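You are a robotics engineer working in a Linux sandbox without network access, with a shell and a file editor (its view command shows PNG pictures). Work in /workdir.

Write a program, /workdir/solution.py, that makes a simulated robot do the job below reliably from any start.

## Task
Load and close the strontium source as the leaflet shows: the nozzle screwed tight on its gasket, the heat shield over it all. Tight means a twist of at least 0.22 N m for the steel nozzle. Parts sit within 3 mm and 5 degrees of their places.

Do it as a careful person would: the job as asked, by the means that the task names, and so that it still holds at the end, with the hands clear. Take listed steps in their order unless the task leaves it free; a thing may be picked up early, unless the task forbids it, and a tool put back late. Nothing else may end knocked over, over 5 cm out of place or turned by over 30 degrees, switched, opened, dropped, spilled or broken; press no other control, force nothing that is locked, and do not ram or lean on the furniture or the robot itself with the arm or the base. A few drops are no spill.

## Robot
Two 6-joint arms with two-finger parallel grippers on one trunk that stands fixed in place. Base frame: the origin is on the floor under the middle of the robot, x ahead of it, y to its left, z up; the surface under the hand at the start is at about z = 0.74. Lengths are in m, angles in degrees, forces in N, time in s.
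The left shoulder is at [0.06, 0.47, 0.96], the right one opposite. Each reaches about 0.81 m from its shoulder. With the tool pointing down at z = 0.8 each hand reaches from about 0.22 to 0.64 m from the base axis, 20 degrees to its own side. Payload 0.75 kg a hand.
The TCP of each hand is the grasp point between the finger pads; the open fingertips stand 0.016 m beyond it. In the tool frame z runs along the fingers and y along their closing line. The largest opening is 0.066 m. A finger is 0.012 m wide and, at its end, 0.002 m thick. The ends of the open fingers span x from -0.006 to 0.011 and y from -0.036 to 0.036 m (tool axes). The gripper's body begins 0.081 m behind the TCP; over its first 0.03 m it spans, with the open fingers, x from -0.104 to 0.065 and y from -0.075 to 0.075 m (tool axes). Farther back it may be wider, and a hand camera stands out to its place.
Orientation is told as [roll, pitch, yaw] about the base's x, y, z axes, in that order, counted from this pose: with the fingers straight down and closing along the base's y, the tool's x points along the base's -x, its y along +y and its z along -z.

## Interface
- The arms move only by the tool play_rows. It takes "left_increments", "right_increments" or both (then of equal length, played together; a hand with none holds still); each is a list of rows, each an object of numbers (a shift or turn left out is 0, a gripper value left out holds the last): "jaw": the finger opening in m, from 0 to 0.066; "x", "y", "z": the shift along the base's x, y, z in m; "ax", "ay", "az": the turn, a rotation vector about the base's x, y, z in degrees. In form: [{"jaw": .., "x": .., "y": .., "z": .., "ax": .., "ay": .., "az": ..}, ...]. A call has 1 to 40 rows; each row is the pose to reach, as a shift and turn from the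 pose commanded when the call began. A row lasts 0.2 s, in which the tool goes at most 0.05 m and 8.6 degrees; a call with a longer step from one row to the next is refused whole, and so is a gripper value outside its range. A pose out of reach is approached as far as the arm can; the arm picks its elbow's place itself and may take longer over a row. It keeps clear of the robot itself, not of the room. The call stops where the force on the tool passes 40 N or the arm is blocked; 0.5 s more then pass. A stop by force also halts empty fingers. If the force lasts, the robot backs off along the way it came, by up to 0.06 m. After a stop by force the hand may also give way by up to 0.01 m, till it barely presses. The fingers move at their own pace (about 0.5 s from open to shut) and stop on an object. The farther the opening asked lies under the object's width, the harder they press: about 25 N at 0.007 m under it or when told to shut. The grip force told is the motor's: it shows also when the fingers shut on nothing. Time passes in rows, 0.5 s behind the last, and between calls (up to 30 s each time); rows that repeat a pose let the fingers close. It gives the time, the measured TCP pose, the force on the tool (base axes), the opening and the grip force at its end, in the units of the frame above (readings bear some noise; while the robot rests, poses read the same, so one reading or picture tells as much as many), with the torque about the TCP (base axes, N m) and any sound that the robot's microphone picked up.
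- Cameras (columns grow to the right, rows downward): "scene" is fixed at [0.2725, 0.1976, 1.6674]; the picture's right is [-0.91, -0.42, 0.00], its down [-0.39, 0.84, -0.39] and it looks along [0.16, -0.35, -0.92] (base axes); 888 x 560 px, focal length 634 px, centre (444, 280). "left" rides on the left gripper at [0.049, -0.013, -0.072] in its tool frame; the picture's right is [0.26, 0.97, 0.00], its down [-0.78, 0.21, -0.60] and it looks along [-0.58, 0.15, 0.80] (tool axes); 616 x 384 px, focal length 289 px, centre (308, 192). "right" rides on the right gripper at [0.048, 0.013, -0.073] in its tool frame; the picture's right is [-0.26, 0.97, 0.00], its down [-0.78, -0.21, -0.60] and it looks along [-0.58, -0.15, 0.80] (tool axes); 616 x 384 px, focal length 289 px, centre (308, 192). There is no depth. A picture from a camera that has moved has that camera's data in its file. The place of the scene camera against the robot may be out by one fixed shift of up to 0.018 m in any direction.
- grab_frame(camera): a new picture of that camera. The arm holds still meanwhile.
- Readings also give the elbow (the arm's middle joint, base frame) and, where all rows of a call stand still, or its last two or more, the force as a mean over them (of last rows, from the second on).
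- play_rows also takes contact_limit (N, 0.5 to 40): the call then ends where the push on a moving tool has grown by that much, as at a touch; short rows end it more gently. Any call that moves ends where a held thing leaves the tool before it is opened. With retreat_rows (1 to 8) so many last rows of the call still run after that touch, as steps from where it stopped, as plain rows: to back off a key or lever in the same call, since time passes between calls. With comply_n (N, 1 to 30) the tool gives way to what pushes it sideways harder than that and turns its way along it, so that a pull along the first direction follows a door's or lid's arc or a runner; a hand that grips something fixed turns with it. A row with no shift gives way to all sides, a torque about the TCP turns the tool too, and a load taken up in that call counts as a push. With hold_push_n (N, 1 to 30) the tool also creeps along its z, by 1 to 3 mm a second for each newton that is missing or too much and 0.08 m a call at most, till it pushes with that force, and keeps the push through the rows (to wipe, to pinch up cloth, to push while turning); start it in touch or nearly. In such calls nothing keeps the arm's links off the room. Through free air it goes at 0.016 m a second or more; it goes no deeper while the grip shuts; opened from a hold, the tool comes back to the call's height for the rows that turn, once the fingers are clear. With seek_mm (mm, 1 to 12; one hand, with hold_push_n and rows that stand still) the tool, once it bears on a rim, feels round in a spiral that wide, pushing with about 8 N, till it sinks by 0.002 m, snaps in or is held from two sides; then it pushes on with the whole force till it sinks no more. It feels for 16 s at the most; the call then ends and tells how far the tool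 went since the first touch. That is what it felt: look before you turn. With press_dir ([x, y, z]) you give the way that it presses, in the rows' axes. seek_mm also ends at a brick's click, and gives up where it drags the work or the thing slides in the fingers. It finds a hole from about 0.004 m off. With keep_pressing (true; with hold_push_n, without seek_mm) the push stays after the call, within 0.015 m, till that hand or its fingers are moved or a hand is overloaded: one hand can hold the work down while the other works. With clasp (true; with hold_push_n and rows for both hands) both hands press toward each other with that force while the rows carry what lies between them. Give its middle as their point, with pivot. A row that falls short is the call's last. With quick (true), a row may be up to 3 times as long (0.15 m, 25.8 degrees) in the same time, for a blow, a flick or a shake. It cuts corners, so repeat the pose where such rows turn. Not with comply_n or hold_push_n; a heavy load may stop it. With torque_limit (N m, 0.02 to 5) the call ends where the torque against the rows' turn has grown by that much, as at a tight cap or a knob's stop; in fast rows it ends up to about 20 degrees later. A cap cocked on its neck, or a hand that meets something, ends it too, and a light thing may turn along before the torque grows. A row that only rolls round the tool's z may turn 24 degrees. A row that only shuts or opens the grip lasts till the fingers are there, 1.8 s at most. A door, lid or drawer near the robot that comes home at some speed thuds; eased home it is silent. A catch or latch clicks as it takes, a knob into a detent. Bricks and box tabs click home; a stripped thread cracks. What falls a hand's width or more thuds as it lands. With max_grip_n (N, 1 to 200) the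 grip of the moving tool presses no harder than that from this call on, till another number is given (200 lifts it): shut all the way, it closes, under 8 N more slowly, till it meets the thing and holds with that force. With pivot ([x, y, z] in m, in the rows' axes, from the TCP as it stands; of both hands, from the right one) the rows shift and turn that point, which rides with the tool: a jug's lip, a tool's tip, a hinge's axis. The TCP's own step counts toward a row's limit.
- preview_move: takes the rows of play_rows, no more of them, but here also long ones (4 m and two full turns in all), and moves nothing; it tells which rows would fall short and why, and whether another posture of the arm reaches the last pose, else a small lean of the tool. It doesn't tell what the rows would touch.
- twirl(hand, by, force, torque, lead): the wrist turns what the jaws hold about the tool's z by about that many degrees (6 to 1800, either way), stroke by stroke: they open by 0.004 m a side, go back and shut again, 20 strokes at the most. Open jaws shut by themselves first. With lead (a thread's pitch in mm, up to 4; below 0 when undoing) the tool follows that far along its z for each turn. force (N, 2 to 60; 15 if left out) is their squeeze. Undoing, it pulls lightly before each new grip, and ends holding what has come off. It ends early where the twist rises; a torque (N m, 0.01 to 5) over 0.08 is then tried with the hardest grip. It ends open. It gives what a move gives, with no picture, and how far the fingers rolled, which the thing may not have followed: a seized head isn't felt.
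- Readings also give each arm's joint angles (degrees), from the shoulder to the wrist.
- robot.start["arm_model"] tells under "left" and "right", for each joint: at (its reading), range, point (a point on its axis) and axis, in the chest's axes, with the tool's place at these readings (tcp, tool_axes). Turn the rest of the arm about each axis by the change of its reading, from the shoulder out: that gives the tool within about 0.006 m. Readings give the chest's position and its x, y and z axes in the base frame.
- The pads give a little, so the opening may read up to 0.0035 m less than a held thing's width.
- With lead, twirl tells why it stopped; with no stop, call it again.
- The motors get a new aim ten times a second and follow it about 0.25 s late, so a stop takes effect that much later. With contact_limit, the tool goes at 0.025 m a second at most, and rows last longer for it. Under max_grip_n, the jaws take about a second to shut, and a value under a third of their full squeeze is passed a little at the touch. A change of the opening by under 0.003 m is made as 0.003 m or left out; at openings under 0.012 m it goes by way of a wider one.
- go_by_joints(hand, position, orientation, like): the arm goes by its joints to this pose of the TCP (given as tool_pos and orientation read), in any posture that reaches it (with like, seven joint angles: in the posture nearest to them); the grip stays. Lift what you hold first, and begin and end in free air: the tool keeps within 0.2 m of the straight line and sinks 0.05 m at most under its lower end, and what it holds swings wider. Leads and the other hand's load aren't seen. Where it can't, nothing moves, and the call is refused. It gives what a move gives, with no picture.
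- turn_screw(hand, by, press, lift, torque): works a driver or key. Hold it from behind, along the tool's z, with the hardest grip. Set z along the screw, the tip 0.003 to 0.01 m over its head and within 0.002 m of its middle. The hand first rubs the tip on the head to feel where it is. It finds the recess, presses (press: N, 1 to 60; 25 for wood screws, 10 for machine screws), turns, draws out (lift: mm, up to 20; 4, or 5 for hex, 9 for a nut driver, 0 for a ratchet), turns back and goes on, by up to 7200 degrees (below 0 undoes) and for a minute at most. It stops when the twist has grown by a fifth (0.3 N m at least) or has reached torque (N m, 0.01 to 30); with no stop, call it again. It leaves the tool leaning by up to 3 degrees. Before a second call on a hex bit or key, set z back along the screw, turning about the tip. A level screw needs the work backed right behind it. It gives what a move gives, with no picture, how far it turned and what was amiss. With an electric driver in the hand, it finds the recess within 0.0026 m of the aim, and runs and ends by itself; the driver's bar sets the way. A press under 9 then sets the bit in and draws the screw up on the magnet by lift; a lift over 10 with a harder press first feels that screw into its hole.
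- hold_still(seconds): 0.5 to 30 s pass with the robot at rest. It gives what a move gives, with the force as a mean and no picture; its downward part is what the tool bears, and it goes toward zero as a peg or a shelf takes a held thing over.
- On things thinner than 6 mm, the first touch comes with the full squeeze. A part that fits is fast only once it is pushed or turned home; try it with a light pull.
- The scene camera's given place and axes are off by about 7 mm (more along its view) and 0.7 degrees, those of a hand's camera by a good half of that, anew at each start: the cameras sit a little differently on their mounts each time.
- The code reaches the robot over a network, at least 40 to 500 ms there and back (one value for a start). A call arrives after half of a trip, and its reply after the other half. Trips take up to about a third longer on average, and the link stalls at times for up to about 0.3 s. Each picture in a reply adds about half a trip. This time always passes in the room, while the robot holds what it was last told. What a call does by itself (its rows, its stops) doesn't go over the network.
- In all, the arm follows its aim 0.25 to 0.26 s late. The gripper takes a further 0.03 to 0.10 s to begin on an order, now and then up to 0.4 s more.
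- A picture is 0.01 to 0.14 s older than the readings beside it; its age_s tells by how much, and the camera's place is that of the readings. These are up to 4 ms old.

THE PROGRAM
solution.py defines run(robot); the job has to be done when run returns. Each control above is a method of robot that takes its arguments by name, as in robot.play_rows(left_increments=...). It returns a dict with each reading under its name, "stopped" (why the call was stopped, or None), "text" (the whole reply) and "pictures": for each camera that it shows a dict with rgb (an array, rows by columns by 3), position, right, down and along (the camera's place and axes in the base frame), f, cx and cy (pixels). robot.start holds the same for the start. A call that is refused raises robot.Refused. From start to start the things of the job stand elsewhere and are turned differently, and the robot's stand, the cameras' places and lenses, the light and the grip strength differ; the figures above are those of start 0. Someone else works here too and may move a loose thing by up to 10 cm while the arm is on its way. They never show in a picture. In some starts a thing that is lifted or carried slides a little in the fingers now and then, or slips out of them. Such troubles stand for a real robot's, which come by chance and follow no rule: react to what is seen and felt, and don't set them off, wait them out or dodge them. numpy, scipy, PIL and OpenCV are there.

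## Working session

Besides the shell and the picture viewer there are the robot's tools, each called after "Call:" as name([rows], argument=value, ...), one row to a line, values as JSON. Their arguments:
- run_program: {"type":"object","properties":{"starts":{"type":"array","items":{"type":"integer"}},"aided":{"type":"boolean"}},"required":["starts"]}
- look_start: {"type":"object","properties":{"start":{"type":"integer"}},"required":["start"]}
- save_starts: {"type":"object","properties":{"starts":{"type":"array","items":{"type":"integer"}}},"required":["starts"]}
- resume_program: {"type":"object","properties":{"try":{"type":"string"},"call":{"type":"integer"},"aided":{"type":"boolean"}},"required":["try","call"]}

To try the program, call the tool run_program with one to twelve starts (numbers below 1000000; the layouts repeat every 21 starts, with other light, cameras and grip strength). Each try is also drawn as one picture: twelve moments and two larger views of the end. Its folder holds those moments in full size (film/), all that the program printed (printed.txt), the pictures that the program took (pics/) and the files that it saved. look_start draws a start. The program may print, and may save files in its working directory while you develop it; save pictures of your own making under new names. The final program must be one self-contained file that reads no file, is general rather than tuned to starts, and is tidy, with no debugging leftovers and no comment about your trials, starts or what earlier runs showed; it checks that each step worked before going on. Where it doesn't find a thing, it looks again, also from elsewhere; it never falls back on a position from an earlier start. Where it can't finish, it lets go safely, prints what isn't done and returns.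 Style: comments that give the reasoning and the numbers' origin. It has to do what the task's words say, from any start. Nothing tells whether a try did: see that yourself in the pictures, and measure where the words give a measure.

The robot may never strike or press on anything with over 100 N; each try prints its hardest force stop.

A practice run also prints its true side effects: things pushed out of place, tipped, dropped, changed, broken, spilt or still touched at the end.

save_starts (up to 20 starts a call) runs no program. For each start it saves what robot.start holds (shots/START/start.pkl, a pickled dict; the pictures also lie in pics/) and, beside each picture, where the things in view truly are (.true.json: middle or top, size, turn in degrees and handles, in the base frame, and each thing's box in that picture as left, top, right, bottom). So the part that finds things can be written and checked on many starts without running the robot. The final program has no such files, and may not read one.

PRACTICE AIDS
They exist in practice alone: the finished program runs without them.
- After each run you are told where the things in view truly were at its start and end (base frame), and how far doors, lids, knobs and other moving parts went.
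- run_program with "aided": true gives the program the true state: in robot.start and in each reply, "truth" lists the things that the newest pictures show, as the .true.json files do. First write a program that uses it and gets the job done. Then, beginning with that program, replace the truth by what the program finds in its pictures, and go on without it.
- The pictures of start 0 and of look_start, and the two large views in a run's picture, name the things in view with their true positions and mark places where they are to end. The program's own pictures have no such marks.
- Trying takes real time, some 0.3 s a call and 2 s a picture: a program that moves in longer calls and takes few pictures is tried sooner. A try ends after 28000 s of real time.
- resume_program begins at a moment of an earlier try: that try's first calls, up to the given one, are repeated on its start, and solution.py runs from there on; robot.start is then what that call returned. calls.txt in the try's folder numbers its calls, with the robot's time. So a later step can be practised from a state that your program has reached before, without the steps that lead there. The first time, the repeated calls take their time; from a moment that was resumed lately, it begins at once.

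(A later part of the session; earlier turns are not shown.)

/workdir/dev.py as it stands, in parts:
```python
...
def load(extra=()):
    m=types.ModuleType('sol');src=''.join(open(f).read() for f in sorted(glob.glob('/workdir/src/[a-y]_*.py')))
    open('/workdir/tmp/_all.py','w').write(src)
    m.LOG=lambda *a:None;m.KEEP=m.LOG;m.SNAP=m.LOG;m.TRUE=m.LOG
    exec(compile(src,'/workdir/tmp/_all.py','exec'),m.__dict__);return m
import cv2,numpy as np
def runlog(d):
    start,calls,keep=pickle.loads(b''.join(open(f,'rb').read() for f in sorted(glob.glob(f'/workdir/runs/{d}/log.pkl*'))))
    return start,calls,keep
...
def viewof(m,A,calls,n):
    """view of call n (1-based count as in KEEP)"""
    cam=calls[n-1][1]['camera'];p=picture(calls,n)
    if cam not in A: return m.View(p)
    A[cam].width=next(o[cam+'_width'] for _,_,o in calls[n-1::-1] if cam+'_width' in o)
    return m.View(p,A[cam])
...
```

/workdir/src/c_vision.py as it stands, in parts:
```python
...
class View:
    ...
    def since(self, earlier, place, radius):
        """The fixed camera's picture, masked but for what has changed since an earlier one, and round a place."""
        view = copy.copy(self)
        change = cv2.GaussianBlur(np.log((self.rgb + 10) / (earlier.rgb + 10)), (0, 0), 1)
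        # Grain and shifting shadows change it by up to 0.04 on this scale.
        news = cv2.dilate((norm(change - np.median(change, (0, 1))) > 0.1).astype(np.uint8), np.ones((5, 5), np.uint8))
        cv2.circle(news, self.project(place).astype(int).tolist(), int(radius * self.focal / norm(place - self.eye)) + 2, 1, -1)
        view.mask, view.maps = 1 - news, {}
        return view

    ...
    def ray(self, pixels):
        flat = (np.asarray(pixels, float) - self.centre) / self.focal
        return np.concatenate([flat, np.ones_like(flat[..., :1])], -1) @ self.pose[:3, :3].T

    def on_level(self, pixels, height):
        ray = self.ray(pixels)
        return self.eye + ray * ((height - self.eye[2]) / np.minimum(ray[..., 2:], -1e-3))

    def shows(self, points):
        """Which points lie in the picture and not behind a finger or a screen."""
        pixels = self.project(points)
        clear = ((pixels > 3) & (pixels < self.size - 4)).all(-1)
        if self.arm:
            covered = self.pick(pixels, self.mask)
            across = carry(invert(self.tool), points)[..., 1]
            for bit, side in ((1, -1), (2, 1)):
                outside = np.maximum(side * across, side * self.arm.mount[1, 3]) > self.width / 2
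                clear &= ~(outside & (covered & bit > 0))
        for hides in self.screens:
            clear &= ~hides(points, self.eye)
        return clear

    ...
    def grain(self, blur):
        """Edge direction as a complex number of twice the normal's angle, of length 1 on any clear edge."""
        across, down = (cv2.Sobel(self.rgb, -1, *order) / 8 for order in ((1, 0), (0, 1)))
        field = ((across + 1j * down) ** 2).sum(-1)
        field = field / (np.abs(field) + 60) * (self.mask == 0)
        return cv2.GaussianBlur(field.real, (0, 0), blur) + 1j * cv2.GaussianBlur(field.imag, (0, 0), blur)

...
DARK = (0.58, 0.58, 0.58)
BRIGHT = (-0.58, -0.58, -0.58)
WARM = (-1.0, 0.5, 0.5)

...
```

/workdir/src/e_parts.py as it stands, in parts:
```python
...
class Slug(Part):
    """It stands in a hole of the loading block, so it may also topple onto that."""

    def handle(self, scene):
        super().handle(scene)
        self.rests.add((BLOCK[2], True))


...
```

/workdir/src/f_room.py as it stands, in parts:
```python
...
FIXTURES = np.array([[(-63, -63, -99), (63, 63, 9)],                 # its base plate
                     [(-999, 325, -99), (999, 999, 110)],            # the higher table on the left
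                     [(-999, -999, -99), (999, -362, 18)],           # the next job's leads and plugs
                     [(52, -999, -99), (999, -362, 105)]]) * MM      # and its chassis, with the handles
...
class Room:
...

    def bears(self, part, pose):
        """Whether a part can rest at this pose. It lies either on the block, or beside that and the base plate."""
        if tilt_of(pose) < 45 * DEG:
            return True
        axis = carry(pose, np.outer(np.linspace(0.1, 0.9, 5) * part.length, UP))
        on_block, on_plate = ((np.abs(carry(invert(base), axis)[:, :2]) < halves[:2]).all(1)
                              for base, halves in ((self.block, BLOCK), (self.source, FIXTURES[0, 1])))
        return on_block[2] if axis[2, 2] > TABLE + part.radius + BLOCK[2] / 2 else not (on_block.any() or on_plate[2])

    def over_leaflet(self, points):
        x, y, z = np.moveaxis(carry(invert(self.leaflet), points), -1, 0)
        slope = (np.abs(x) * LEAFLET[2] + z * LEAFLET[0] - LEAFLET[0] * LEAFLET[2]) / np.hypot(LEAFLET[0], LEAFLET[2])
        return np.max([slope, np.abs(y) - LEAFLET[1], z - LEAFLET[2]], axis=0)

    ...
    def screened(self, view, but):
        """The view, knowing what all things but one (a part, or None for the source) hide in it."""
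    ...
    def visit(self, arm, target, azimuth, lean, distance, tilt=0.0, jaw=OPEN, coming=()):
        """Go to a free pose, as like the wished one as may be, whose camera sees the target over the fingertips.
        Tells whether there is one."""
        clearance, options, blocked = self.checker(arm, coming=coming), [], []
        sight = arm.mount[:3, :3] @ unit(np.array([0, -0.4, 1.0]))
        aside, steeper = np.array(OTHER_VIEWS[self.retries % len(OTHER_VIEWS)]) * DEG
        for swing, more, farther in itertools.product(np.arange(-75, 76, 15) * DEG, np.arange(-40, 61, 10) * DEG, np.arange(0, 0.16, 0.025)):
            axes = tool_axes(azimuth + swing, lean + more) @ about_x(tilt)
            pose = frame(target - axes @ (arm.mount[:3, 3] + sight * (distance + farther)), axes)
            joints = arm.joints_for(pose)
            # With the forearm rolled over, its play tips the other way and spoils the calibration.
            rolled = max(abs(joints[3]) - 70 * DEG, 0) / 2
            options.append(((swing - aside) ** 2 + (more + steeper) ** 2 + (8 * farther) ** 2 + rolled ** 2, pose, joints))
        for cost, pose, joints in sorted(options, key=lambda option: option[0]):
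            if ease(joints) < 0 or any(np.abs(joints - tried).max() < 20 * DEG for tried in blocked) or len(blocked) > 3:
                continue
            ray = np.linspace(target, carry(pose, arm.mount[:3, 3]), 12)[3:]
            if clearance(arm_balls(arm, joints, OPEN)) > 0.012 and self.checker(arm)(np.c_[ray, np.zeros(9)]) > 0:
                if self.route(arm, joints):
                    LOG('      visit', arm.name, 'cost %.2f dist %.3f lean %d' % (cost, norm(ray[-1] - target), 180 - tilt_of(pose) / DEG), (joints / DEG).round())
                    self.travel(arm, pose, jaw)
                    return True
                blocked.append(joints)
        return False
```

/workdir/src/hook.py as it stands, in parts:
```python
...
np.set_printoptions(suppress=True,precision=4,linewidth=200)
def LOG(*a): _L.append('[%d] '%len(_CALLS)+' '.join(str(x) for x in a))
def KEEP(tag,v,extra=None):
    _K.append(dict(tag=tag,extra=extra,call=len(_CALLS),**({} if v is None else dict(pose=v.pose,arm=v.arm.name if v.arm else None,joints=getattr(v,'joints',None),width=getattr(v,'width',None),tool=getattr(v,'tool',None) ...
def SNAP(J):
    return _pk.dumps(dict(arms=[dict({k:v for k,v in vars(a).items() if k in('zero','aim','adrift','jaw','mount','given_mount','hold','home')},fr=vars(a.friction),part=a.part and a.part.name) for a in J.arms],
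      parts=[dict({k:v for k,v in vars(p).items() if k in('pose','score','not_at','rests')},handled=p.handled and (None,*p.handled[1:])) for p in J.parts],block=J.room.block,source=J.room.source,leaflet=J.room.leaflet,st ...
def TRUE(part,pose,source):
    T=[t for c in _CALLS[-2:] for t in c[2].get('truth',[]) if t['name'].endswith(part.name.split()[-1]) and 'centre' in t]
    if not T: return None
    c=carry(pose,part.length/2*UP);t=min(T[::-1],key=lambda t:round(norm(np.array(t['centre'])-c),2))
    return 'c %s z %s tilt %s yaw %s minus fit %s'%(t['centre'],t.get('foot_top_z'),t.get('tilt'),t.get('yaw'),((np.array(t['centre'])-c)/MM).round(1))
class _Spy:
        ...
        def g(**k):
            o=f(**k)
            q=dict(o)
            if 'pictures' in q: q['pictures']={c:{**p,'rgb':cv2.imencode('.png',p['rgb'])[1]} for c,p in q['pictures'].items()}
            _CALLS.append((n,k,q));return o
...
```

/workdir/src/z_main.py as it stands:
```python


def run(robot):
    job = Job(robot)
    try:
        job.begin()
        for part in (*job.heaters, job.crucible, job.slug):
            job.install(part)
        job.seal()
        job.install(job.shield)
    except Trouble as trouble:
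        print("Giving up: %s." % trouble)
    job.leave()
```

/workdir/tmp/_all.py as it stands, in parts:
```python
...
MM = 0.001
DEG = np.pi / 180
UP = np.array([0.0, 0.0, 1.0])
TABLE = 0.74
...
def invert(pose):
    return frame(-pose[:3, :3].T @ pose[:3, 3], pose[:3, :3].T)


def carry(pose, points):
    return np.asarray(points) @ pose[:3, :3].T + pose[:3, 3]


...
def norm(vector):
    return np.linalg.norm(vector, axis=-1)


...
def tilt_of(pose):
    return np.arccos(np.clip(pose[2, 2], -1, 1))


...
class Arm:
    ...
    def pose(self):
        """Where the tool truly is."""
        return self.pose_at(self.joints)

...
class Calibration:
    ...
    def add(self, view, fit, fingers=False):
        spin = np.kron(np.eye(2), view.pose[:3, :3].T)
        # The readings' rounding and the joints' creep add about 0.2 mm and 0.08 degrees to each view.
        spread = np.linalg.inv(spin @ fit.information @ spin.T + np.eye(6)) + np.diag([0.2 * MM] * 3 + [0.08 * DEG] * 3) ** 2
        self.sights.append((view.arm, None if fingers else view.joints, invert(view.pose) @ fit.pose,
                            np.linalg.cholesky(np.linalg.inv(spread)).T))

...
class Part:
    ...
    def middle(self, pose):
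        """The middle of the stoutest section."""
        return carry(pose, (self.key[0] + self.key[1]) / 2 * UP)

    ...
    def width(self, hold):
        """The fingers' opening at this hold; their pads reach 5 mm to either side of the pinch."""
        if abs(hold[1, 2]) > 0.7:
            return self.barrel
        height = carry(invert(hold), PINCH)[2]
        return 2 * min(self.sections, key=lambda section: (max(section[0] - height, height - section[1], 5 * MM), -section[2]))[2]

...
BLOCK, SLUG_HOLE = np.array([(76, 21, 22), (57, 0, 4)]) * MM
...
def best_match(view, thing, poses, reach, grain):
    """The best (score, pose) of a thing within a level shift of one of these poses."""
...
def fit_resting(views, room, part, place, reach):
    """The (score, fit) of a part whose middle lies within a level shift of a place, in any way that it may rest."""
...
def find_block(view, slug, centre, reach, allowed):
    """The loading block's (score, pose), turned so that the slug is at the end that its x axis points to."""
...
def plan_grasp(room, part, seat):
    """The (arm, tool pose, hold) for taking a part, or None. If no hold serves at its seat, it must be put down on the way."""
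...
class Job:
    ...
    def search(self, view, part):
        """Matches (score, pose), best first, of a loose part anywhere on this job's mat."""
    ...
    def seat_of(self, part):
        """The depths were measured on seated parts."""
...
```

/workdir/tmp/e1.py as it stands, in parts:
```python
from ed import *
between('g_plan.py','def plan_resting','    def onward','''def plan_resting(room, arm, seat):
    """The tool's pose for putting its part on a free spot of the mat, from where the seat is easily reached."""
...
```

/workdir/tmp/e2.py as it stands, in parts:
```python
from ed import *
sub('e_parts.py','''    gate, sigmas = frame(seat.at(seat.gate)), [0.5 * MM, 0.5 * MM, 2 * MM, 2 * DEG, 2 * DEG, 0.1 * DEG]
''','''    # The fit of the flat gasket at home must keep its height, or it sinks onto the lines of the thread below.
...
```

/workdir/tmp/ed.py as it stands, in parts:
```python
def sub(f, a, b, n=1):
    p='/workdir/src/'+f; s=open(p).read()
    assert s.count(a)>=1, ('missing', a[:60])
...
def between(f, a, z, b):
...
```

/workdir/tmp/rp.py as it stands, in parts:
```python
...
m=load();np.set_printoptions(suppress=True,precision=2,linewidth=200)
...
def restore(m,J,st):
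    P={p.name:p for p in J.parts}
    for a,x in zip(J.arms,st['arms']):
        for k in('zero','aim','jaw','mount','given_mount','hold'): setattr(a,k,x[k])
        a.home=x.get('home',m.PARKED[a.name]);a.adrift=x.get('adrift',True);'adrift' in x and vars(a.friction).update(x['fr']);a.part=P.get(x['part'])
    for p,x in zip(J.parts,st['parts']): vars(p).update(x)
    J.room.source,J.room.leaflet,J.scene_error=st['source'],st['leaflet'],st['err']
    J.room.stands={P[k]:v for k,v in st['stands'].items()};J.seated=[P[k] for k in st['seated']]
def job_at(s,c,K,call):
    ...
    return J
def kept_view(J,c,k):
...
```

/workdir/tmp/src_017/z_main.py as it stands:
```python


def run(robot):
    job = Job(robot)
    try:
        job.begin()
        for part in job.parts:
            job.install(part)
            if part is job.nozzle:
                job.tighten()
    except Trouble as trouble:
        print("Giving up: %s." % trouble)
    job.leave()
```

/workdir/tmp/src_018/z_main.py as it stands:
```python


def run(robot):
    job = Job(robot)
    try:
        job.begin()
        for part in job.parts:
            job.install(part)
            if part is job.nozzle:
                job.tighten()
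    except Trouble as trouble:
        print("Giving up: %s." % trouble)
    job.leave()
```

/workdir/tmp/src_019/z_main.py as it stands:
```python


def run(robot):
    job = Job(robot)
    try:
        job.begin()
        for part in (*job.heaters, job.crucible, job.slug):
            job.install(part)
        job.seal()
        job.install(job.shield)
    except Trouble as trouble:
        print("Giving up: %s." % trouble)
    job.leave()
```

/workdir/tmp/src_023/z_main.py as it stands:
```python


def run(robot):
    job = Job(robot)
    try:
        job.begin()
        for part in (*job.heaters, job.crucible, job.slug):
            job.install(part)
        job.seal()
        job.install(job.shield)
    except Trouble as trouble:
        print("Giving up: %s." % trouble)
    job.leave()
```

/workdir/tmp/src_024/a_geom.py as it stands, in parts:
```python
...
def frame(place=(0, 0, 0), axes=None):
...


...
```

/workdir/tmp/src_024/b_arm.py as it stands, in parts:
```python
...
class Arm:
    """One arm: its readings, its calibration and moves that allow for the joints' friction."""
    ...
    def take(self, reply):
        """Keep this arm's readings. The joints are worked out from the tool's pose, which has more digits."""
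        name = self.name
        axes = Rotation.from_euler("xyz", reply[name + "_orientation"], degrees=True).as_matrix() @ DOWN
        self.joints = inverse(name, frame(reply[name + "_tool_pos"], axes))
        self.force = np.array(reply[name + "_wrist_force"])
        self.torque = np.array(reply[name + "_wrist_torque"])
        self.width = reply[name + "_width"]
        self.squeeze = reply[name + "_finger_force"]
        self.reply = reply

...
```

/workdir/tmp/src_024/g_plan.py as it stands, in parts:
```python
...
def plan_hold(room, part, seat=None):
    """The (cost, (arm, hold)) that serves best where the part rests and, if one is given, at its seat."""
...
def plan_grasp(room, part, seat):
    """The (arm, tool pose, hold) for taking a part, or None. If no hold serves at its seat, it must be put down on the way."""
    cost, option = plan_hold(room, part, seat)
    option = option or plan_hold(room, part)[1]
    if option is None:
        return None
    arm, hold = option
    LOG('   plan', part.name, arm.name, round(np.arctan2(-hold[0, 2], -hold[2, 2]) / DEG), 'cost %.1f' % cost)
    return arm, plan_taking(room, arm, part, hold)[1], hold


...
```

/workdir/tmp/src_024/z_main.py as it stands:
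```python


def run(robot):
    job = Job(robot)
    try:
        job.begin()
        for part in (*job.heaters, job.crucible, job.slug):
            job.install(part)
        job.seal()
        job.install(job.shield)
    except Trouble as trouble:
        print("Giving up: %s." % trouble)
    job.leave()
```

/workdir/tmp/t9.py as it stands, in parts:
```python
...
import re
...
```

```bash
cd /workdir/tmp && python3 - <<'EOF'
from ed import *
between('f_room.py','    def bears(','    def over_leaflet(','''    def bears(self, part, pose):
        """Whether a part can have come to rest at this pose: on a stand, or on the mat beside block and base plate."""
        axis = carry(pose, np.outer(np.linspace(0.1, 0.9, 5) * part.length, UP))
        on_block, on_plate = ((np.abs(carry(invert(base), axis)[:, :2]) < halves[:2]).all(1)
                              for base, halves in ((self.block, BLOCK), (self.source, FIXTURES[0, 1])))
        lying = tilt_of(pose) > 45 * DEG
        if lying and axis[2, 2] > TABLE + part.radius + BLOCK[2] / 2:
            return on_block[2]
        in_stand = not lying and pose[2, 3] > TABLE + SLUG_HOLE[2] / 2
        return not part.handled or in_stand or not (on_block.any() or on_plate[2])

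''')
sub('c_vision.py','''        # Grain and shifting shadows change it by up to 0.04 on this scale.
        news = cv2.dilate((norm(change - np.median(change, (0, 1))) > 0.1).astype(np.uint8), np.ones((5, 5), np.uint8))
''','''        # Grain changes it by up to 0.04 on this scale; thinner patches than 3 pixels are glints or shifted edges.
        news = (norm(change - np.median(change, (0, 1))) > 0.1).astype(np.uint8)
        news = cv2.dilate(cv2.erode(news, np.ones((3, 3), np.uint8)), np.ones((7, 7), np.uint8))
''')
EOF
cat >> t9.py <<'EOF'
    if name in('slug',) and M:
      p.pose=M[0][1]
      for k in [k for k in K if k['tag']=='sight' and k['call']>b][:4]:
        v=J.room.screened(kept_view(J,c,k),p)
        if not v.shows(p.middle(p.pose)[None])[0]: continue
        sc,f=m.fit_resting([v],J.room,p,p.middle(p.pose),.03);print('      sight',k['call'],'%.2f'%sc,'tilt %d'%(m.tilt_of(f.pose)/DEG),((m.carry(f.pose,p.length/2*UP)-T[0]['centre'])/MM).round(1),'dist %.2f'%m.norm(v.eye-p.middle(p.pose)))
      t0=time.time();g=m.plan_grasp(J.room,p,J.seat_of(p));print('      grasp',g and (g[0].name,round(p.width(g[2])/MM),(m.carry(m.invert(g[2]),m.PINCH)/MM).round()),'%.1fs'%(time.time()-t0))
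EOF
sed -i 's/M\[:3\]/M[:2]/; s/^m.LOG=.*//' t9.py
(python3 t9.py 0 > s0.txt 2>&1 &) ; python3 t9.py 1 > s1.txt 2>&1; while pgrep -f "t9.py 0" >/dev/null; do sleep 3; done; cat s0.txt s1.txt | cut -c1-100
```

```text
023_start101 second heater [([0.417, -0.162, 0.764], 0), ([0.475, -0.062, 0.806], 0)]
    0.50 [ 415. -165.  763.] tilt 0 off 4
    0.50 [ 415. -165.  763.] tilt 0 off 3
023_start101 gasket []
    0.86 [395. -58. 741.] tilt 0 off -1
    0.85 [392. -58. 759.] tilt 0 off -1
023_start103 crucible [([0.385, -0.114, 0.764], 0), ([0.385, -0.114, 0.764], 0)]
    0.74 [ 384. -118.  764.] tilt 0 off 3
    0.70 [ 386. -117.  764.] tilt 0 off 3
023_start103 nozzle [([0.502, -0.252, 0.757], 90), ([0.502, -0.252, 0.757], 90)]
    0.50 [ 501. -257.  757.] tilt 90 off 4
    0.26 [ 498. -250.  762.] tilt 0 off 6
023_start85 second heater [([0.466, 0.038, 0.764], 0), ([0.475, -0.062, 0.806], 0)]
    0.63 [465.  43. 763.] tilt 0 off 5
    0.63 [465.  43. 763.] tilt 0 off 5
023_start85 slug [([0.468, 0.055, 0.746], 90), ([0.468, 0.055, 0.746], 90)]
    0.42 [471.  53. 746.] tilt 90 off 3
    0.38 [466.  66. 746.] tilt 90 off 11
      sight 223 0.39 tilt 90 [ 2.2 -5.4 -0.3] dist 0.25
      sight 231 0.32 tilt 89 [2.5 6.  0.6] dist 0.17
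      grasp ('left', 12, array([-0.,  0., 34.])) 1.7s
023_start87 slug [([0.389, 0.068, 0.771], 0), ([0.389, 0.068, 0.771], 0)]
    0.43 [393.  73. 771.] tilt 0 off 6
    0.28 [386. 101. 768.] tilt 90 off 33
      sight 214 0.56 tilt 0 [ 0.7  4.9 -0.7] dist 0.16
      sight 216 0.60 tilt 0 [ 1.   4.  -1.1] dist 0.14
      sight 256 0.28 tilt 90 [18.5 14.5 -3.2] dist 0.23
      sight 258 0.29 tilt 90 [-1.4  1.3 -2.6] dist 0.24
      grasp ('right', 12, array([ 0.,  0., 48.])) 0.9s
023_start90 gasket [([0.303, -0.135, 0.741], 180), ([0.303, -0.135, 0.741], 180)]
    0.75 [ 302. -136.  741.] tilt 0 off 1
    0.75 [ 298. -137.  759.] tilt 0 off 18
023_start102 crucible [([0.647, 0.149, 0.764], 0), ([0.647, 0.149, 0.764], 0)]
    0.65 [641. 149. 764.] tilt 0 off 5
    0.65 [641. 149. 764.] tilt 0 off 5
023_start102 gasket [([0.333, 0.053, 0.741], 0), ([0.333, 0.053, 0.741], 0)]
    0.65 [319.  52. 759.] tilt 0 off 22
    0.65 [324.  49. 741.] tilt 0 off 10
023_start102 nozzle [([0.354, 0.135, 0.739], 180), ([0.353, 0.135, 0.741], 180)]
    0.63 [340. 136. 762.] tilt 0 off 24
    0.36 [346. 135. 757.] tilt 90 off 18
023_start104 second heater [([0.451, 0.157, 0.764], 0), ([0.475, 0.038, 0.806], 0)]
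    0.59 [453. 148. 763.] tilt 0 off 9
    0.59 [453. 148. 763.] tilt 0 off 9
023_start104 slug [([0.41, 0.218, 0.771], 0), ([0.41, 0.218, 0.771], 0)]
    0.47 [414. 209. 771.] tilt 0 off 9
    0.28 [435. 236. 768.] tilt 90 off 30
      sight 221 0.56 tilt 0 [ 6.  -7.2 -0.7] dist 0.16
      sight 223 0.57 tilt 0 [ 5.7 -7.  -0.8] dist 0.15
      grasp ('left', 12, array([ 0.,  0., 48.])) 0.7s
023_start104 gasket [([0.293, 0.024, 0.745], 164), ([0.293, 0.024, 0.745], 164)]
    0.70 [295.  16. 741.] tilt 0 off 9
    0.68 [295.  12. 759.] tilt 0 off 18
023_start86 second heater [([0.475, 0.138, 0.806], 0), ([0.55, 0.179, 0.764], 0)]
    0.52 [546. 179. 763.] tilt 0 off 3
    0.50 [548. 179. 763.] tilt 0 off 1
023_start86 slug [([0.421, 0.284, 0.768], 90), ([0.421, 0.284, 0.768], 90)]
    0.49 [422. 289. 768.] tilt 90 off 4
    0.49 [422. 288. 768.] tilt 90 off 4
      sight 232 0.67 tilt 90 [-2.9 -0.1 -0.1] dist 0.17
      sight 246 0.70 tilt 89 [-2.8  0.4 -0.7] dist 0.18
      grasp ('left', 12, array([ 0.,  0., 48.])) 1.3s
023_start89 crucible [([0.429, 0.123, 0.764], 0), ([0.429, 0.123, 0.764], 0)]
    0.88 [432. 121. 764.] tilt 0 off 3
    0.88 [432. 121. 764.] tilt 0 off 3
023_start89 slug [([0.542, 0.048, 0.746], 90), ([0.542, 0.048, 0.746], 90)]
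    0.47 [541.  48. 746.] tilt 90 off 1
    0.37 [541.  55. 746.] tilt 90 off 6
      sight 220 0.43 tilt 89 [ 1.4 -0.9 -1.1] dist 0.21
      sight 224 0.36 tilt 90 [ 4.8 -1.2 -0.1] dist 0.19
      sight 228 0.49 tilt 89 [ 5.9  5.  -0. ] dist 0.23
      grasp ('left', 53, array([ 0.,  0., 27.])) 1.3s
023_start92 slug [([0.573, -0.006, 0.771], 0), ([0.573, -0.006, 0.771], 0)]
    0.41 [569. -10. 771.] tilt 0 off 5
    0.24 [577. -16. 768.] tilt 90 off 11
      sight 200 0.54 tilt 0 [-3.5 -3.2 -0.2] dist 0.16
      sight 204 0.52 tilt 0 [-3.2 -3.2 -0.3] dist 0.19
      sight 206 0.60 tilt 0 [-3.1 -3.4 -0.5] dist 0.14
      sight 208 0.55 tilt 0 [-2.9 -3.4 -0.6] dist 0.15
      grasp ('right', 12, array([ 0.,  0., 48.])) 1.0s
```

```bash
cd /workdir/tmp && python3 - <<'EOF'
from ed import *
between('f_room.py','    def bears(','    def over_leaflet(','''    def bears(self, part, pose):
        """Whether a part that was let go can rest at this pose: on or in the block, or beside that and the base plate."""
        if not part.handled or isinstance(part, Ring):
            return True
        axis = carry(pose, np.outer(np.linspace(0.1, 0.9, 5) * part.length, UP))
        on_block, on_plate = ((np.abs(carry(invert(base), axis)[:, :2]) < halves[:2]).all(1)
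                              for base, halves in ((self.block, BLOCK), (self.source, FIXTURES[0, 1])))
        foot = axis[2, 2] - TABLE - (part.radius if tilt_of(pose) > 45 * DEG else part.length / 2)
        return on_block[2] if foot > BLOCK[2] / 2 else foot > SLUG_HOLE[2] / 2 or not (on_block.any() or on_plate[2])

''')
sub('e_parts.py','self.rests.add((BLOCK[2], True))','self.rests |= {(BLOCK[2], False), (BLOCK[2], True)}')
sub('e_parts.py','so it may also topple onto that.','so it may also land on top of that.')
EOF
(python3 t9.py 0 > s0.txt 2>&1 &) ; python3 t9.py 1 > s1.txt 2>&1; while pgrep -f "t9.py 0" >/dev/null; do sleep 3; done; cat s0.txt s1.txt | cut -c1-100 | grep -A6 slug | grep -v -E "gasket|heater|crucible"
cat > t10.py <<'EOF'
from rp import *
for run in ('023_start85','023_start86','023_start89','023_start102','018_start42','018_start9','018_start49'):
    s,c,K=runlog(run);n=0
    for i,(f,k,o) in enumerate(c):
        if f=='grab_frame' and k['camera']!='scene':
            p=o['pictures'][k['camera']]
            if p['position'][2]>1.08 and abs(p['position'][0]-.26)<.03 and n<4:
                J=job_at(s,c,K,i+1);v=viewof(m,J.A,c,i+1);n+=1;J.slug.pose=None
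                out=[];m.LOG=lambda *a:out.append(a) if 'block' in a[0] else 0
                J.search(v,J.slug);T=[t['centre'] for t in s['truth'] if 'block' in t['name']]
                print(run[4:],i+1,out[0][0],round(m.norm((out[0][1]-T[0])[:2])/MM) if T and out[0][1] is not False else None,end=' |')
EOF
python3 t10.py
```

```text
023_start85 slug [([0.468, 0.055, 0.746], 90), ([0.468, 0.055, 0.746], 90)]
    0.42 [471.  53. 746.] tilt 90 off 3
    0.38 [466.  66. 746.] tilt 90 off 11
      sight 223 0.39 tilt 90 [ 2.2 -5.4 -0.3] dist 0.25
      sight 231 0.32 tilt 89 [2.5 6.  0.6] dist 0.17
      grasp ('left', 12, array([-0.,  0., 34.])) 1.7s
023_start87 slug [([0.389, 0.068, 0.771], 0), ([0.389, 0.068, 0.771], 0)]
    0.43 [393.  73. 771.] tilt 0 off 6
    0.41 [387.  66. 789.] tilt 0 off 17
      sight 214 0.56 tilt 0 [ 0.7  4.9 -0.7] dist 0.16
      sight 216 0.60 tilt 0 [ 1.   4.  -1.1] dist 0.14
      sight 256 0.28 tilt 90 [18.5 14.5 -3.2] dist 0.23
      sight 258 0.29 tilt 90 [-1.4  1.3 -2.6] dist 0.24
--
023_start104 slug [([0.41, 0.218, 0.771], 0), ([0.41, 0.218, 0.771], 0)]
    0.47 [414. 209. 771.] tilt 0 off 9
    0.45 [411. 202. 789.] tilt 0 off 23
      sight 221 0.56 tilt 0 [ 6.  -7.2 -0.7] dist 0.16
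      sight 223 0.57 tilt 0 [ 5.7 -7.  -0.8] dist 0.15
      grasp ('left', 12, array([ 0.,  0., 48.])) 0.7s
--
023_start86 slug [([0.421, 0.284, 0.768], 90), ([0.421, 0.284, 0.768], 90)]
    0.49 [422. 289. 768.] tilt 90 off 4
    0.49 [422. 288. 768.] tilt 90 off 4
      sight 232 0.67 tilt 90 [-2.9 -0.1 -0.1] dist 0.17
      sight 246 0.70 tilt 89 [-2.8  0.4 -0.7] dist 0.18
      grasp ('left', 12, array([ 0.,  0., 48.])) 1.2s
--
023_start89 slug [([0.542, 0.048, 0.746], 90), ([0.542, 0.048, 0.746], 90)]
    0.47 [541.  48. 746.] tilt 90 off 1
    0.37 [541.  55. 746.] tilt 90 off 6
      sight 220 0.43 tilt 89 [ 1.4 -0.9 -1.1] dist 0.21
      sight 224 0.36 tilt 90 [ 4.8 -1.2 -0.1] dist 0.19
      sight 228 0.49 tilt 89 [ 5.9  5.  -0. ] dist 0.23
      grasp ('left', 53, array([ 0.,  0., 27.])) 1.3s
023_start92 slug [([0.573, -0.006, 0.771], 0), ([0.573, -0.006, 0.771], 0)]
    0.41 [569. -10. 771.] tilt 0 off 5
    0.41 [563.  -7. 789.] tilt 0 off 20
      sight 200 0.54 tilt 0 [-3.5 -3.2 -0.2] dist 0.16
      sight 204 0.52 tilt 0 [-3.2 -3.2 -0.3] dist 0.19
      sight 206 0.60 tilt 0 [-3.1 -3.4 -0.5] dist 0.14
      sight 208 0.55 tilt 0 [-2.9 -3.4 -0.6] dist 0.15
start85 234    block 0.55 212 |start85 240    block 0.55 2 |start85 246    block 0.10 330 |start85 252    block 0.48 214 |start86 243    block 0.49 26 |start86 251    block 0.71 6 |start86 257    block 0.10 543 |start86 263    block 0.25 301 |start89 231    block 0.42 3 |start89 237    block 0.65 2 |start89 243    block 0.27 351 |start89 249    block 0.33 190 |start102 273    block 0.76 8 |start102 279    block 0.38 157 |start102 285    block 0.38 509 |start102 288    block 0.30 413 |start42 575    block 0.53 6 |start42 581    block 0.71 5 |start42 587    block 0.21 166 |start42 593    block 0.60 5 |start9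 292    block 0.59 4 |start9 298    block 0.72 6 |start9 304    block 0.16 220 |start9 310    block 0.59 6 |start49 152    block 0.61 6 |start49 158    block 0.68 3 |
```

```bash
cd /workdir/tmp && python3 - <<'EOF'
from ed import *
between('h_job.py','''        # In its block the slug is hard to tell from above''','''        matches += [(score, pose)''','''        matches, whole = [], view
        if part.handled and not view.arm:        # unless it is where it was, the picture has changed where it is
            view = view.since(*part.handled)
        if part is self.slug:
            # In its block it is hard to tell from above, so the block is looked for. That scores over 0.6 in
            # plain view; less will do only until a close look has shown where it is.
            score, block = find_block(whole, part, centre, 0.45, allowed)
            LOG('   block %.2f' % score, block is not None and block[:3, 3])
            if score > (0.6 if part.handled else 0.4 if view.arm else 0.15):
                room.block, matches = block, [(score, block @ frame(SLUG_HOLE))]
                room.stands[part] = [[*carry(block, [x, 0, 0])[:2], 24 * MM, TABLE + BLOCK[2]] for x in np.linspace(-60, 60, 6) * MM]
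            if part.handled:
                matches = [best_match(view, part, [room.block @ frame(SLUG_HOLE)], 0.008, view.grain(1.2))]
''')
EOF
sed -i "s/J.room.stands={P\[k\]/J.room.block=st.get('block',np.eye(4));J.room.stands={P[k]/" rp.py
cd .. && cat src/a_geom.py | sed -n 60,171p; cat src/d_calib.py; cat fake.py | head -80
```

```text
def carry(pose, points):
    return np.asarray(points) @ pose[:3, :3].T + pose[:3, 3]


def shifted(pose, by):
    return frame(pose[:3, 3] + by, pose[:3, :3])


def nudged(pose, step):
    """The pose shifted by step[:3] and turned about its own origin by step[3:], in base axes."""
    return frame(pose[:3, 3] + step[:3], turn(step[3:6]) @ pose[:3, :3])


def gap(start, end):
    """The step that nudges start into end."""
    return np.r_[end[:3, 3] - start[:3, 3], turn_of(end[:3, :3] @ start[:3, :3].T)]


def near(pose, other, distance, angle):
    step = gap(pose, other)
    return norm(step[:3]) < distance and norm(step[3:]) < angle


def norm(vector):
    return np.linalg.norm(vector, axis=-1)


def unit(vector):
    return vector / np.maximum(norm(vector), 1e-12)[..., None]


def wrap(angle):
    return (angle + np.pi) % (2 * np.pi) - np.pi


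def level(azimuth):
    return np.array([np.cos(azimuth), np.sin(azimuth), 0.0])


def bearing(vector):
    return np.arctan2(vector[1], vector[0])


def tilt_of(pose):
    return np.arccos(np.clip(pose[2, 2], -1, 1))


def righted(pose):
    """The pose turned upright by the shortest way."""
    return nudged(pose, np.r_[0, 0, 0, unit(np.cross(pose[:3, 2], UP)) * tilt_of(pose)])


def spread_about(pose, pivot, sigmas):
    """The covariance of a nudge of the pose, from sigmas of shifts along and turns about a pivot frame's axes."""
    axes = pivot[:3, :3]
    effect = np.block([[axes, np.cross(axes.T, pose[:3, 3] - pivot[:3, 3]).T], [np.zeros((3, 3)), axes]]) * sigmas
    return effect @ effect.T


# -------------------------------------------------------------- kinematics
# Link lengths, shoulder places and ranges are those of robot.start["arm_model"]. Six joints move:
# waist, shoulder, elbow, forearm roll, wrist pitch, wrist roll. The left arm reads its waist and its
# rolls with the opposite sign; here both arms count them alike.

SIDE = {"left": 1, "right": -1}
SHOULDER = {name: np.array([0.06, 0.47 * side, 0.96]) for name, side in SIDE.items()}
UPPER_ARM, CRANK = np.hypot(0.06, 0.3), np.arctan2(0.06, 0.3)
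FOREARM, HAND = 0.3, 0.1997
DOWN = np.diag([-1.0, 1.0, -1.0])
FLANGE = np.array([[0.0, 0, 1], [0, 1, 0], [-1, 0, 0]])


def tool_axes(azimuth, lean):
    """Fingers closing level, tips leaning from straight down toward the azimuth."""
    return about_z(azimuth) @ about_y(-lean) @ DOWN


def elbow_of(name, joints):
    return SHOULDER[name] + about_z(joints[0]) @ about_y(joints[1] + CRANK)[:, 2] * UPPER_ARM


def forward(name, joints):
    forearm = about_z(joints[0]) @ about_y(joints[1] + joints[2] - np.pi / 2)
    axes = forearm @ about_x(joints[3]) @ about_y(joints[4]) @ about_x(joints[5]) @ FLANGE
    return frame(elbow_of(name, joints) + forearm[:, 0] * FOREARM + axes[:, 2] * HAND, axes)


def inverse(name, pose):
    """Joints for a tool pose (elbow up, wrist bent down); out of reach, those of the stretched arm."""
    wrist = pose[:3, 3] - pose[:3, 2] * HAND - SHOULDER[name]
    span = min(norm(wrist), UPPER_ARM + FOREARM - 1e-6)
    rise = np.arccos((UPPER_ARM ** 2 + span ** 2 - FOREARM ** 2) / (2 * UPPER_ARM * span))
    bend = np.arccos((UPPER_ARM ** 2 + FOREARM ** 2 - span ** 2) / (2 * UPPER_ARM * FOREARM))
    waist = bearing(wrist)
    shoulder = np.arctan2(norm(wrist[:2]), wrist[2]) - rise - CRANK
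    elbow = np.pi - bend + CRANK
    rest = (about_z(waist) @ about_y(shoulder + elbow - np.pi / 2)).T @ pose[:3, :3] @ FLANGE.T
    return np.array([waist, shoulder, elbow, np.arctan2(rest[1, 0], -rest[2, 0]),
                     np.arccos(np.clip(rest[0, 0], -1, 1)), np.arctan2(rest[0, 1], rest[0, 2])])


def jacobian(name, joints):
    here = forward(name, joints)
    return np.array([gap(here, forward(name, joints + step)) for step in np.eye(6) * 1e-5]).T / 1e-5


def ease(joints):
    """How far (radians) a posture is from the ends of the ranges, a straight elbow and a straight wrist."""
    low = np.array([-120, -60, 27, -150, 14, -168]) * DEG
    high = np.array([120, 67, 160, 150, 120, 168]) * DEG
    return min((joints - low).min(), (high - joints).min())


# ------------------------------------------------------------- calibration

# How far the joints may be from their readings (one sigma): the wrist's rolls are off the most.
ZERO_SPREAD = np.array([1.5, 1.0, 1.0, 3.0, 2.0, 4.0]) * DEG
MOUNT_SPREAD = np.array([4 * MM] * 3 + [0.25 * DEG] * 3)
# The source's height is known; the scene camera tells its place and turn only roughly.
SOURCE_SPREAD = np.array([0.03, 0.03, 0.5 * MM, 10 * DEG])


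class Calibration:
    """Finds the joints' offsets, the cameras' mounts and the source's pose from views of source and fingers."""

    def __init__(self, arms, source):
        self.arms, self.sights = arms, []
        self.source = source
        self.values = np.r_[source[:2, 3], BODY_TOP, bearing(source[:3, 0]), np.zeros(24)]
        self.expected = self.values.copy()

    def add(self, view, fit, fingers=False):
        spin = np.kron(np.eye(2), view.pose[:3, :3].T)
        # The readings' rounding and the joints' creep add about 0.2 mm and 0.08 degrees to each view.
        spread = np.linalg.inv(spin @ fit.information @ spin.T + np.eye(6)) + np.diag([0.2 * MM] * 3 + [0.08 * DEG] * 3) ** 2
        self.sights.append((view.arm, None if fingers else view.joints, invert(view.pose) @ fit.pose,
                            np.linalg.cholesky(np.linalg.inv(spread)).T))

    def unpack(self, values):
        parts = {arm: values[4 + 12 * k:16 + 12 * k] for k, arm in enumerate(self.arms)}
        return frame(values[:3], about_z(values[3])), parts

    def misses(self, values):
        source, parts = self.unpack(values)
        from_tool = {arm: invert(nudged(arm.given_mount, part[6:])) for arm, part in parts.items()}
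        rows = []
        for arm, joints, seen, white in self.sights:
            in_tool = np.eye(4) if joints is None else invert(forward(arm.name, joints + parts[arm][:6])) @ source
            rows.append(white @ gap(seen, from_tool[arm] @ in_tool))
        return np.concatenate(rows)

    def solve(self):
        """Gauss-Newton steps, in which views that disagree with the rest count less and less."""
        prior = np.diag(np.r_[SOURCE_SPREAD, ZERO_SPREAD, MOUNT_SPREAD, ZERO_SPREAD, MOUNT_SPREAD] ** -2.0)
        for tolerance in (1e3, 30, 6, 3, 3):
            miss = self.misses(self.values)
            slope = np.array([self.misses(self.values + step) - miss for step in np.eye(28) * 1e-6]).T / 1e-6
            weight = 1 / (1 + (miss / tolerance) ** 2)
            self.values = self.values - np.linalg.solve(slope.T * weight @ slope + prior,
                                                        slope.T * weight @ miss + prior @ (self.values - self.expected))
        self.source, parts = self.unpack(self.values)
        for arm, part in parts.items():
            arm.zero, arm.mount = part[:6], nudged(arm.given_mount, part[6:])
"""Kinematics-only stand-in to catch crashes."""
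import pickle,sys,numpy as np,os,json
os.makedirs('/tmp/fake'+sys.argv[1],exist_ok=True);os.chdir('/tmp/fake'+sys.argv[1]);g={};exec(open('/workdir/solution.py').read(),g)
class F:
    class Refused(Exception):pass
    def __init__(s,i):
        s.start=pickle.load(open(f'/workdir/shots/{i}/start.pkl','rb'));s.st=dict(s.start);s.truth=json.load(open(f'/workdir/shots/{i}/pics/000_scene.true.json'))['things'];s.start['truth']=s.truth
        s.A={n:g['Arm'](s,n) for n in g['SIDE']};s.P={n:a.pose for n,a in s.A.items()};s.n=0
    def play_rows(s,**k):
        for n in s.P:
            if n+'_increments' in k:
                s.st[n+'_width']=max(.012,k[n+'_increments'][0].get('jaw',s.st[n+'_width']));r=k[n+'_increments'][-1];s.n+=len(k[n+'_increments'])*.2+.8
                s.P[n]=P=g['nudged'](s.P[n],np.array([r[a] for a in('x','y','z','ax','ay','az')])*([1]*3+[np.pi/180]*3))
                s.st[n+'_tool_pos']=P[:3,3];s.st[n+'_orientation']=g['Rotation'].from_matrix(P[:3,:3]@g['DOWN']).as_euler('xyz',degrees=True)
        if k.get('max_grip_n')==200: s.full=getattr(s,'full',0)+1
        for n in s.P: s.st[n+'_wrist_torque']=[0,0,.5 if getattr(s,'full',0)>4 else .05]
        return dict(s.st,pictures={},text='')
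    def go_by_joints(s,**k): return dict(s.st,pictures={},text='')
    def grab_frame(s,camera):
        p=dict(s.start['pictures'][camera])
        if camera in s.P: C=s.P[camera]@s.A[camera].given_mount;p.update(position=C[:3,3],right=C[:3,0],down=C[:3,1],along=C[:3,2])
        return dict(pictures={camera:p},truth=s.truth)
g['Job'].calibrate=lambda s:None
an=g['Job'].anchored;g['Job'].anchored=lambda s,v,p,needed=False:an(s,v,p)
g['Arm'].grips=lambda a,p:True
fr,fh=g['fit_resting'],g['fit_held']
def fit_resting(v,p,guess,reach): fr(v,p,guess,reach);return 1,g['Fit'](p.pose,None,1,100)
def fit_held(v,p,hold,sl,sw): fh(v,p,hold,sl,sw);return 1,g['Fit'](v[-1].arm.pose@hold,None,1,100)
g['fit_resting'],g['fit_held']=fit_resting,fit_held
fs=g['fit_seated']
def fit_seated(v,p,seat,lo,hi): fs(v,p,seat,lo,hi);return 1,g['Fit'](seat.pose,None,1,100)
g['fit_seated']=fit_seated
g['Friction'].lead=lambda s,j,w:np.zeros(6)
f=F(int(sys.argv[1]));g['run'](f);print('time',f.n)
```

```bash
cd /workdir && sed -i 's/def fit_resting(v,p,guess,reach): fr(v,p,guess,reach)/def fit_resting(v,room,p,guess,reach): fr(v,room,p,guess,reach)/' fake.py && cat > clean.py <<'EOF'
"""Build the final, log-free solution (argument: output path) and list unused names."""
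import ast,glob,sys,re,collections
src=''.join(open(f).read() for f in ['/workdir/src/0_head.py']+sorted(glob.glob('/workdir/src/[a-y]_*.py'))+['/workdir/src/z_main.py'])
def dbg(n):
    if isinstance(n,ast.Expr) and isinstance(n.value,ast.Call) and getattr(n.value.func,'id','') in('LOG','KEEP'): return True
    return isinstance(n,(ast.For,ast.If)) and not n.orelse and all(map(dbg,n.body))
kill=set()
for n in ast.walk(ast.parse(src)):
    if isinstance(n,ast.stmt) and dbg(n): kill|=set(range(n.lineno,n.end_lineno+1))
out=''.join(l for i,l in enumerate(src.splitlines(True),1) if i not in kill)
assert not re.search(r'\b(LOG|KEEP|SNAP|TRUE|truth)\b',out)
T=ast.parse(out);open(sys.argv[1],'w').write(out)
loads=collections.Counter(n.id for n in ast.walk(T) if isinstance(n,ast.Name) and isinstance(n.ctx,ast.Load))
attrs=collections.Counter(n.attr for n in ast.walk(T) if isinstance(n,ast.Attribute) and isinstance(n.ctx,ast.Load))
for n in T.body:
    names=[n.name] if isinstance(n,(ast.FunctionDef,ast.ClassDef)) else [x.id for x in ast.walk(n) if isinstance(x,ast.Name) and isinstance(x.ctx,ast.Store) and x.id.isupper()] if isinstance(n,ast.Assign) else [a.asname or a.name for a in n.names] if isinstance(n,(ast.Import,ast.ImportFrom)) else []
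    for x in names:
        if not loads[x] and x!='run': print('unused global',x)
for n in ast.walk(T):
    if isinstance(n,ast.ClassDef):
        for f in n.body:
            if isinstance(f,ast.FunctionDef) and not attrs[f.name] and f.name[0]!='_': print('unused method',f.name)
    if isinstance(n,ast.Attribute) and isinstance(n.ctx,ast.Store) and not attrs[n.attr]: print('unused attr',n.attr)
    if isinstance(n,ast.FunctionDef):
        L={x.id for x in ast.walk(n) if isinstance(x,ast.Name) and isinstance(x.ctx,ast.Load)}
        for x in {x.id for x in ast.walk(n) if isinstance(x,ast.Name) and isinstance(x.ctx,ast.Store)}|{a.arg for a in n.args.args}:
            if x not in L and x not in('_','self'): print('unused',x,'in',n.name)
import builtins
defined={x.id for x in ast.walk(T) if isinstance(x,ast.Name) and isinstance(x.ctx,ast.Store)}|{x.name for x in ast.walk(T) if isinstance(x,(ast.FunctionDef,ast.ClassDef,ast.ExceptHandler))}|{x.arg for x in ast.walk(T) if isinstance(x,ast.arg)}|{a.asname or a.name for x in ast.walk(T) if isinstance(x,(ast.Import,ast.ImportFrom)) for a in x.names}|set(dir(builtins))
print('undefined',set(loads)-defined,'lines',out.count('\n'),'longest',max(map(len,out.splitlines())))
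EOF
cat > src/0_head.py <<'EOF'
"""Loads and closes the strontium source in the leaflet's order: two heaters, crucible, slug, gasket,
nozzle (screwed tight) and heat shield.

The fits are closer than a millimetre, while the arms' readings are off by several and their joints stick. So:
- both arms and their cameras are first calibrated on the source, which is fixed to the table;
- a part is found by the scene camera, measured by a hand's camera, and only then taken;
- over its seat it is measured again by both hands' cameras, and eased in with the joints' friction allowed for;
- once let go it is inspected, and after any trouble the work goes on from the state that things are seen to be in.
"""
EOF
python3 clean.py tmp/final.py; ./build.sh z_main; (python3 fake.py 1 > /tmp/f1.txt 2>&1 &); python3 fake.py 7 2>&1 | tail -3; sleep 20; tail -3 /tmp/f1.txt
```

```text
unused global BRIGHT
unused method on_level
unused cost in plan_grasp
unused pose in credit
unused views in credit
unused eye in shape
unused pixel in paint
unused cost in visit
unused attr force
unused attr squeeze
undefined set() lines 2245 longest 141
The source is loaded and closed.
time 612.6000000000004
no hand can take the crucible where it seems to be
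The source is loaded and closed.
time 591.2000000000003
```

```bash
cd /workdir/tmp && python3 - <<'EOF'
from ed import *
sub('c_vision.py','BRIGHT = (-0.58, -0.58, -0.58)\n','')
between('c_vision.py','    def on_level(','    def shows(','')
sub('g_plan.py','''    cost, option = plan_hold(room, part, seat)
    option = option or plan_hold(room, part)[1]
''','''    option = plan_hold(room, part, seat)[1] or plan_hold(room, part)[1]
''')
sub('g_plan.py',", 'cost %.1f' % cost)",")")
sub('f_room.py','for cost, pose, joints in sorted(options','for _, pose, joints in sorted(options')
sub('f_room.py',"'cost %.2f dist %.3f lean %d' % (cost, norm","'dist %.3f lean %d' % (norm")
sub('b_arm.py','''        self.force = np.array(reply[name + "_wrist_force"])
''','')
sub('b_arm.py','''        self.squeeze = reply[name + "_finger_force"]
''','')
s=open('/workdir/src/hook.py').read()
P="Arm.force=property(lambda a:np.array(a.reply[a.name+'_wrist_force']));Arm.squeeze=property(lambda a:a.reply[a.name+'_finger_force'])\n"
open('/workdir/src/hook.py','w').write(s.replace("def LOG(",P+"def LOG(",1))
s=open('/workdir/dev.py').read()
open('/workdir/dev.py','w').write(s.replace("m.__dict__);return m","m.__dict__);exec(%r,m.__dict__);return m"%P))
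EOF
cd .. && grep -n "\.ray(" src/[a-h]*.py; python3 clean.py tmp/final.py
```

```text
unused method ray
unused views in credit
unused pose in credit
unused eye in shape
unused pixel in paint
undefined set() lines 2237 longest 141
```

```bash
cd /workdir/tmp && python3 - <<'EOF'
from ed import *
between('c_vision.py','    def ray(','    def shows(','')
EOF
cd .. && python3 clean.py tmp/final.py; ./build.sh z_main; (python3 fake.py 1 > /tmp/f1.txt 2>&1 &); python3 fake.py 28 2>&1 | tail -2; sleep 20; tail -2 /tmp/f1.txt; cp -r src tmp/src_024b
```

```text
unused pose in credit
unused views in credit
unused eye in shape
unused pixel in paint
undefined set() lines 2233 longest 141
The source is loaded and closed.
time 558.8000000000002
The source is loaded and closed.
time 591.2000000000003
```

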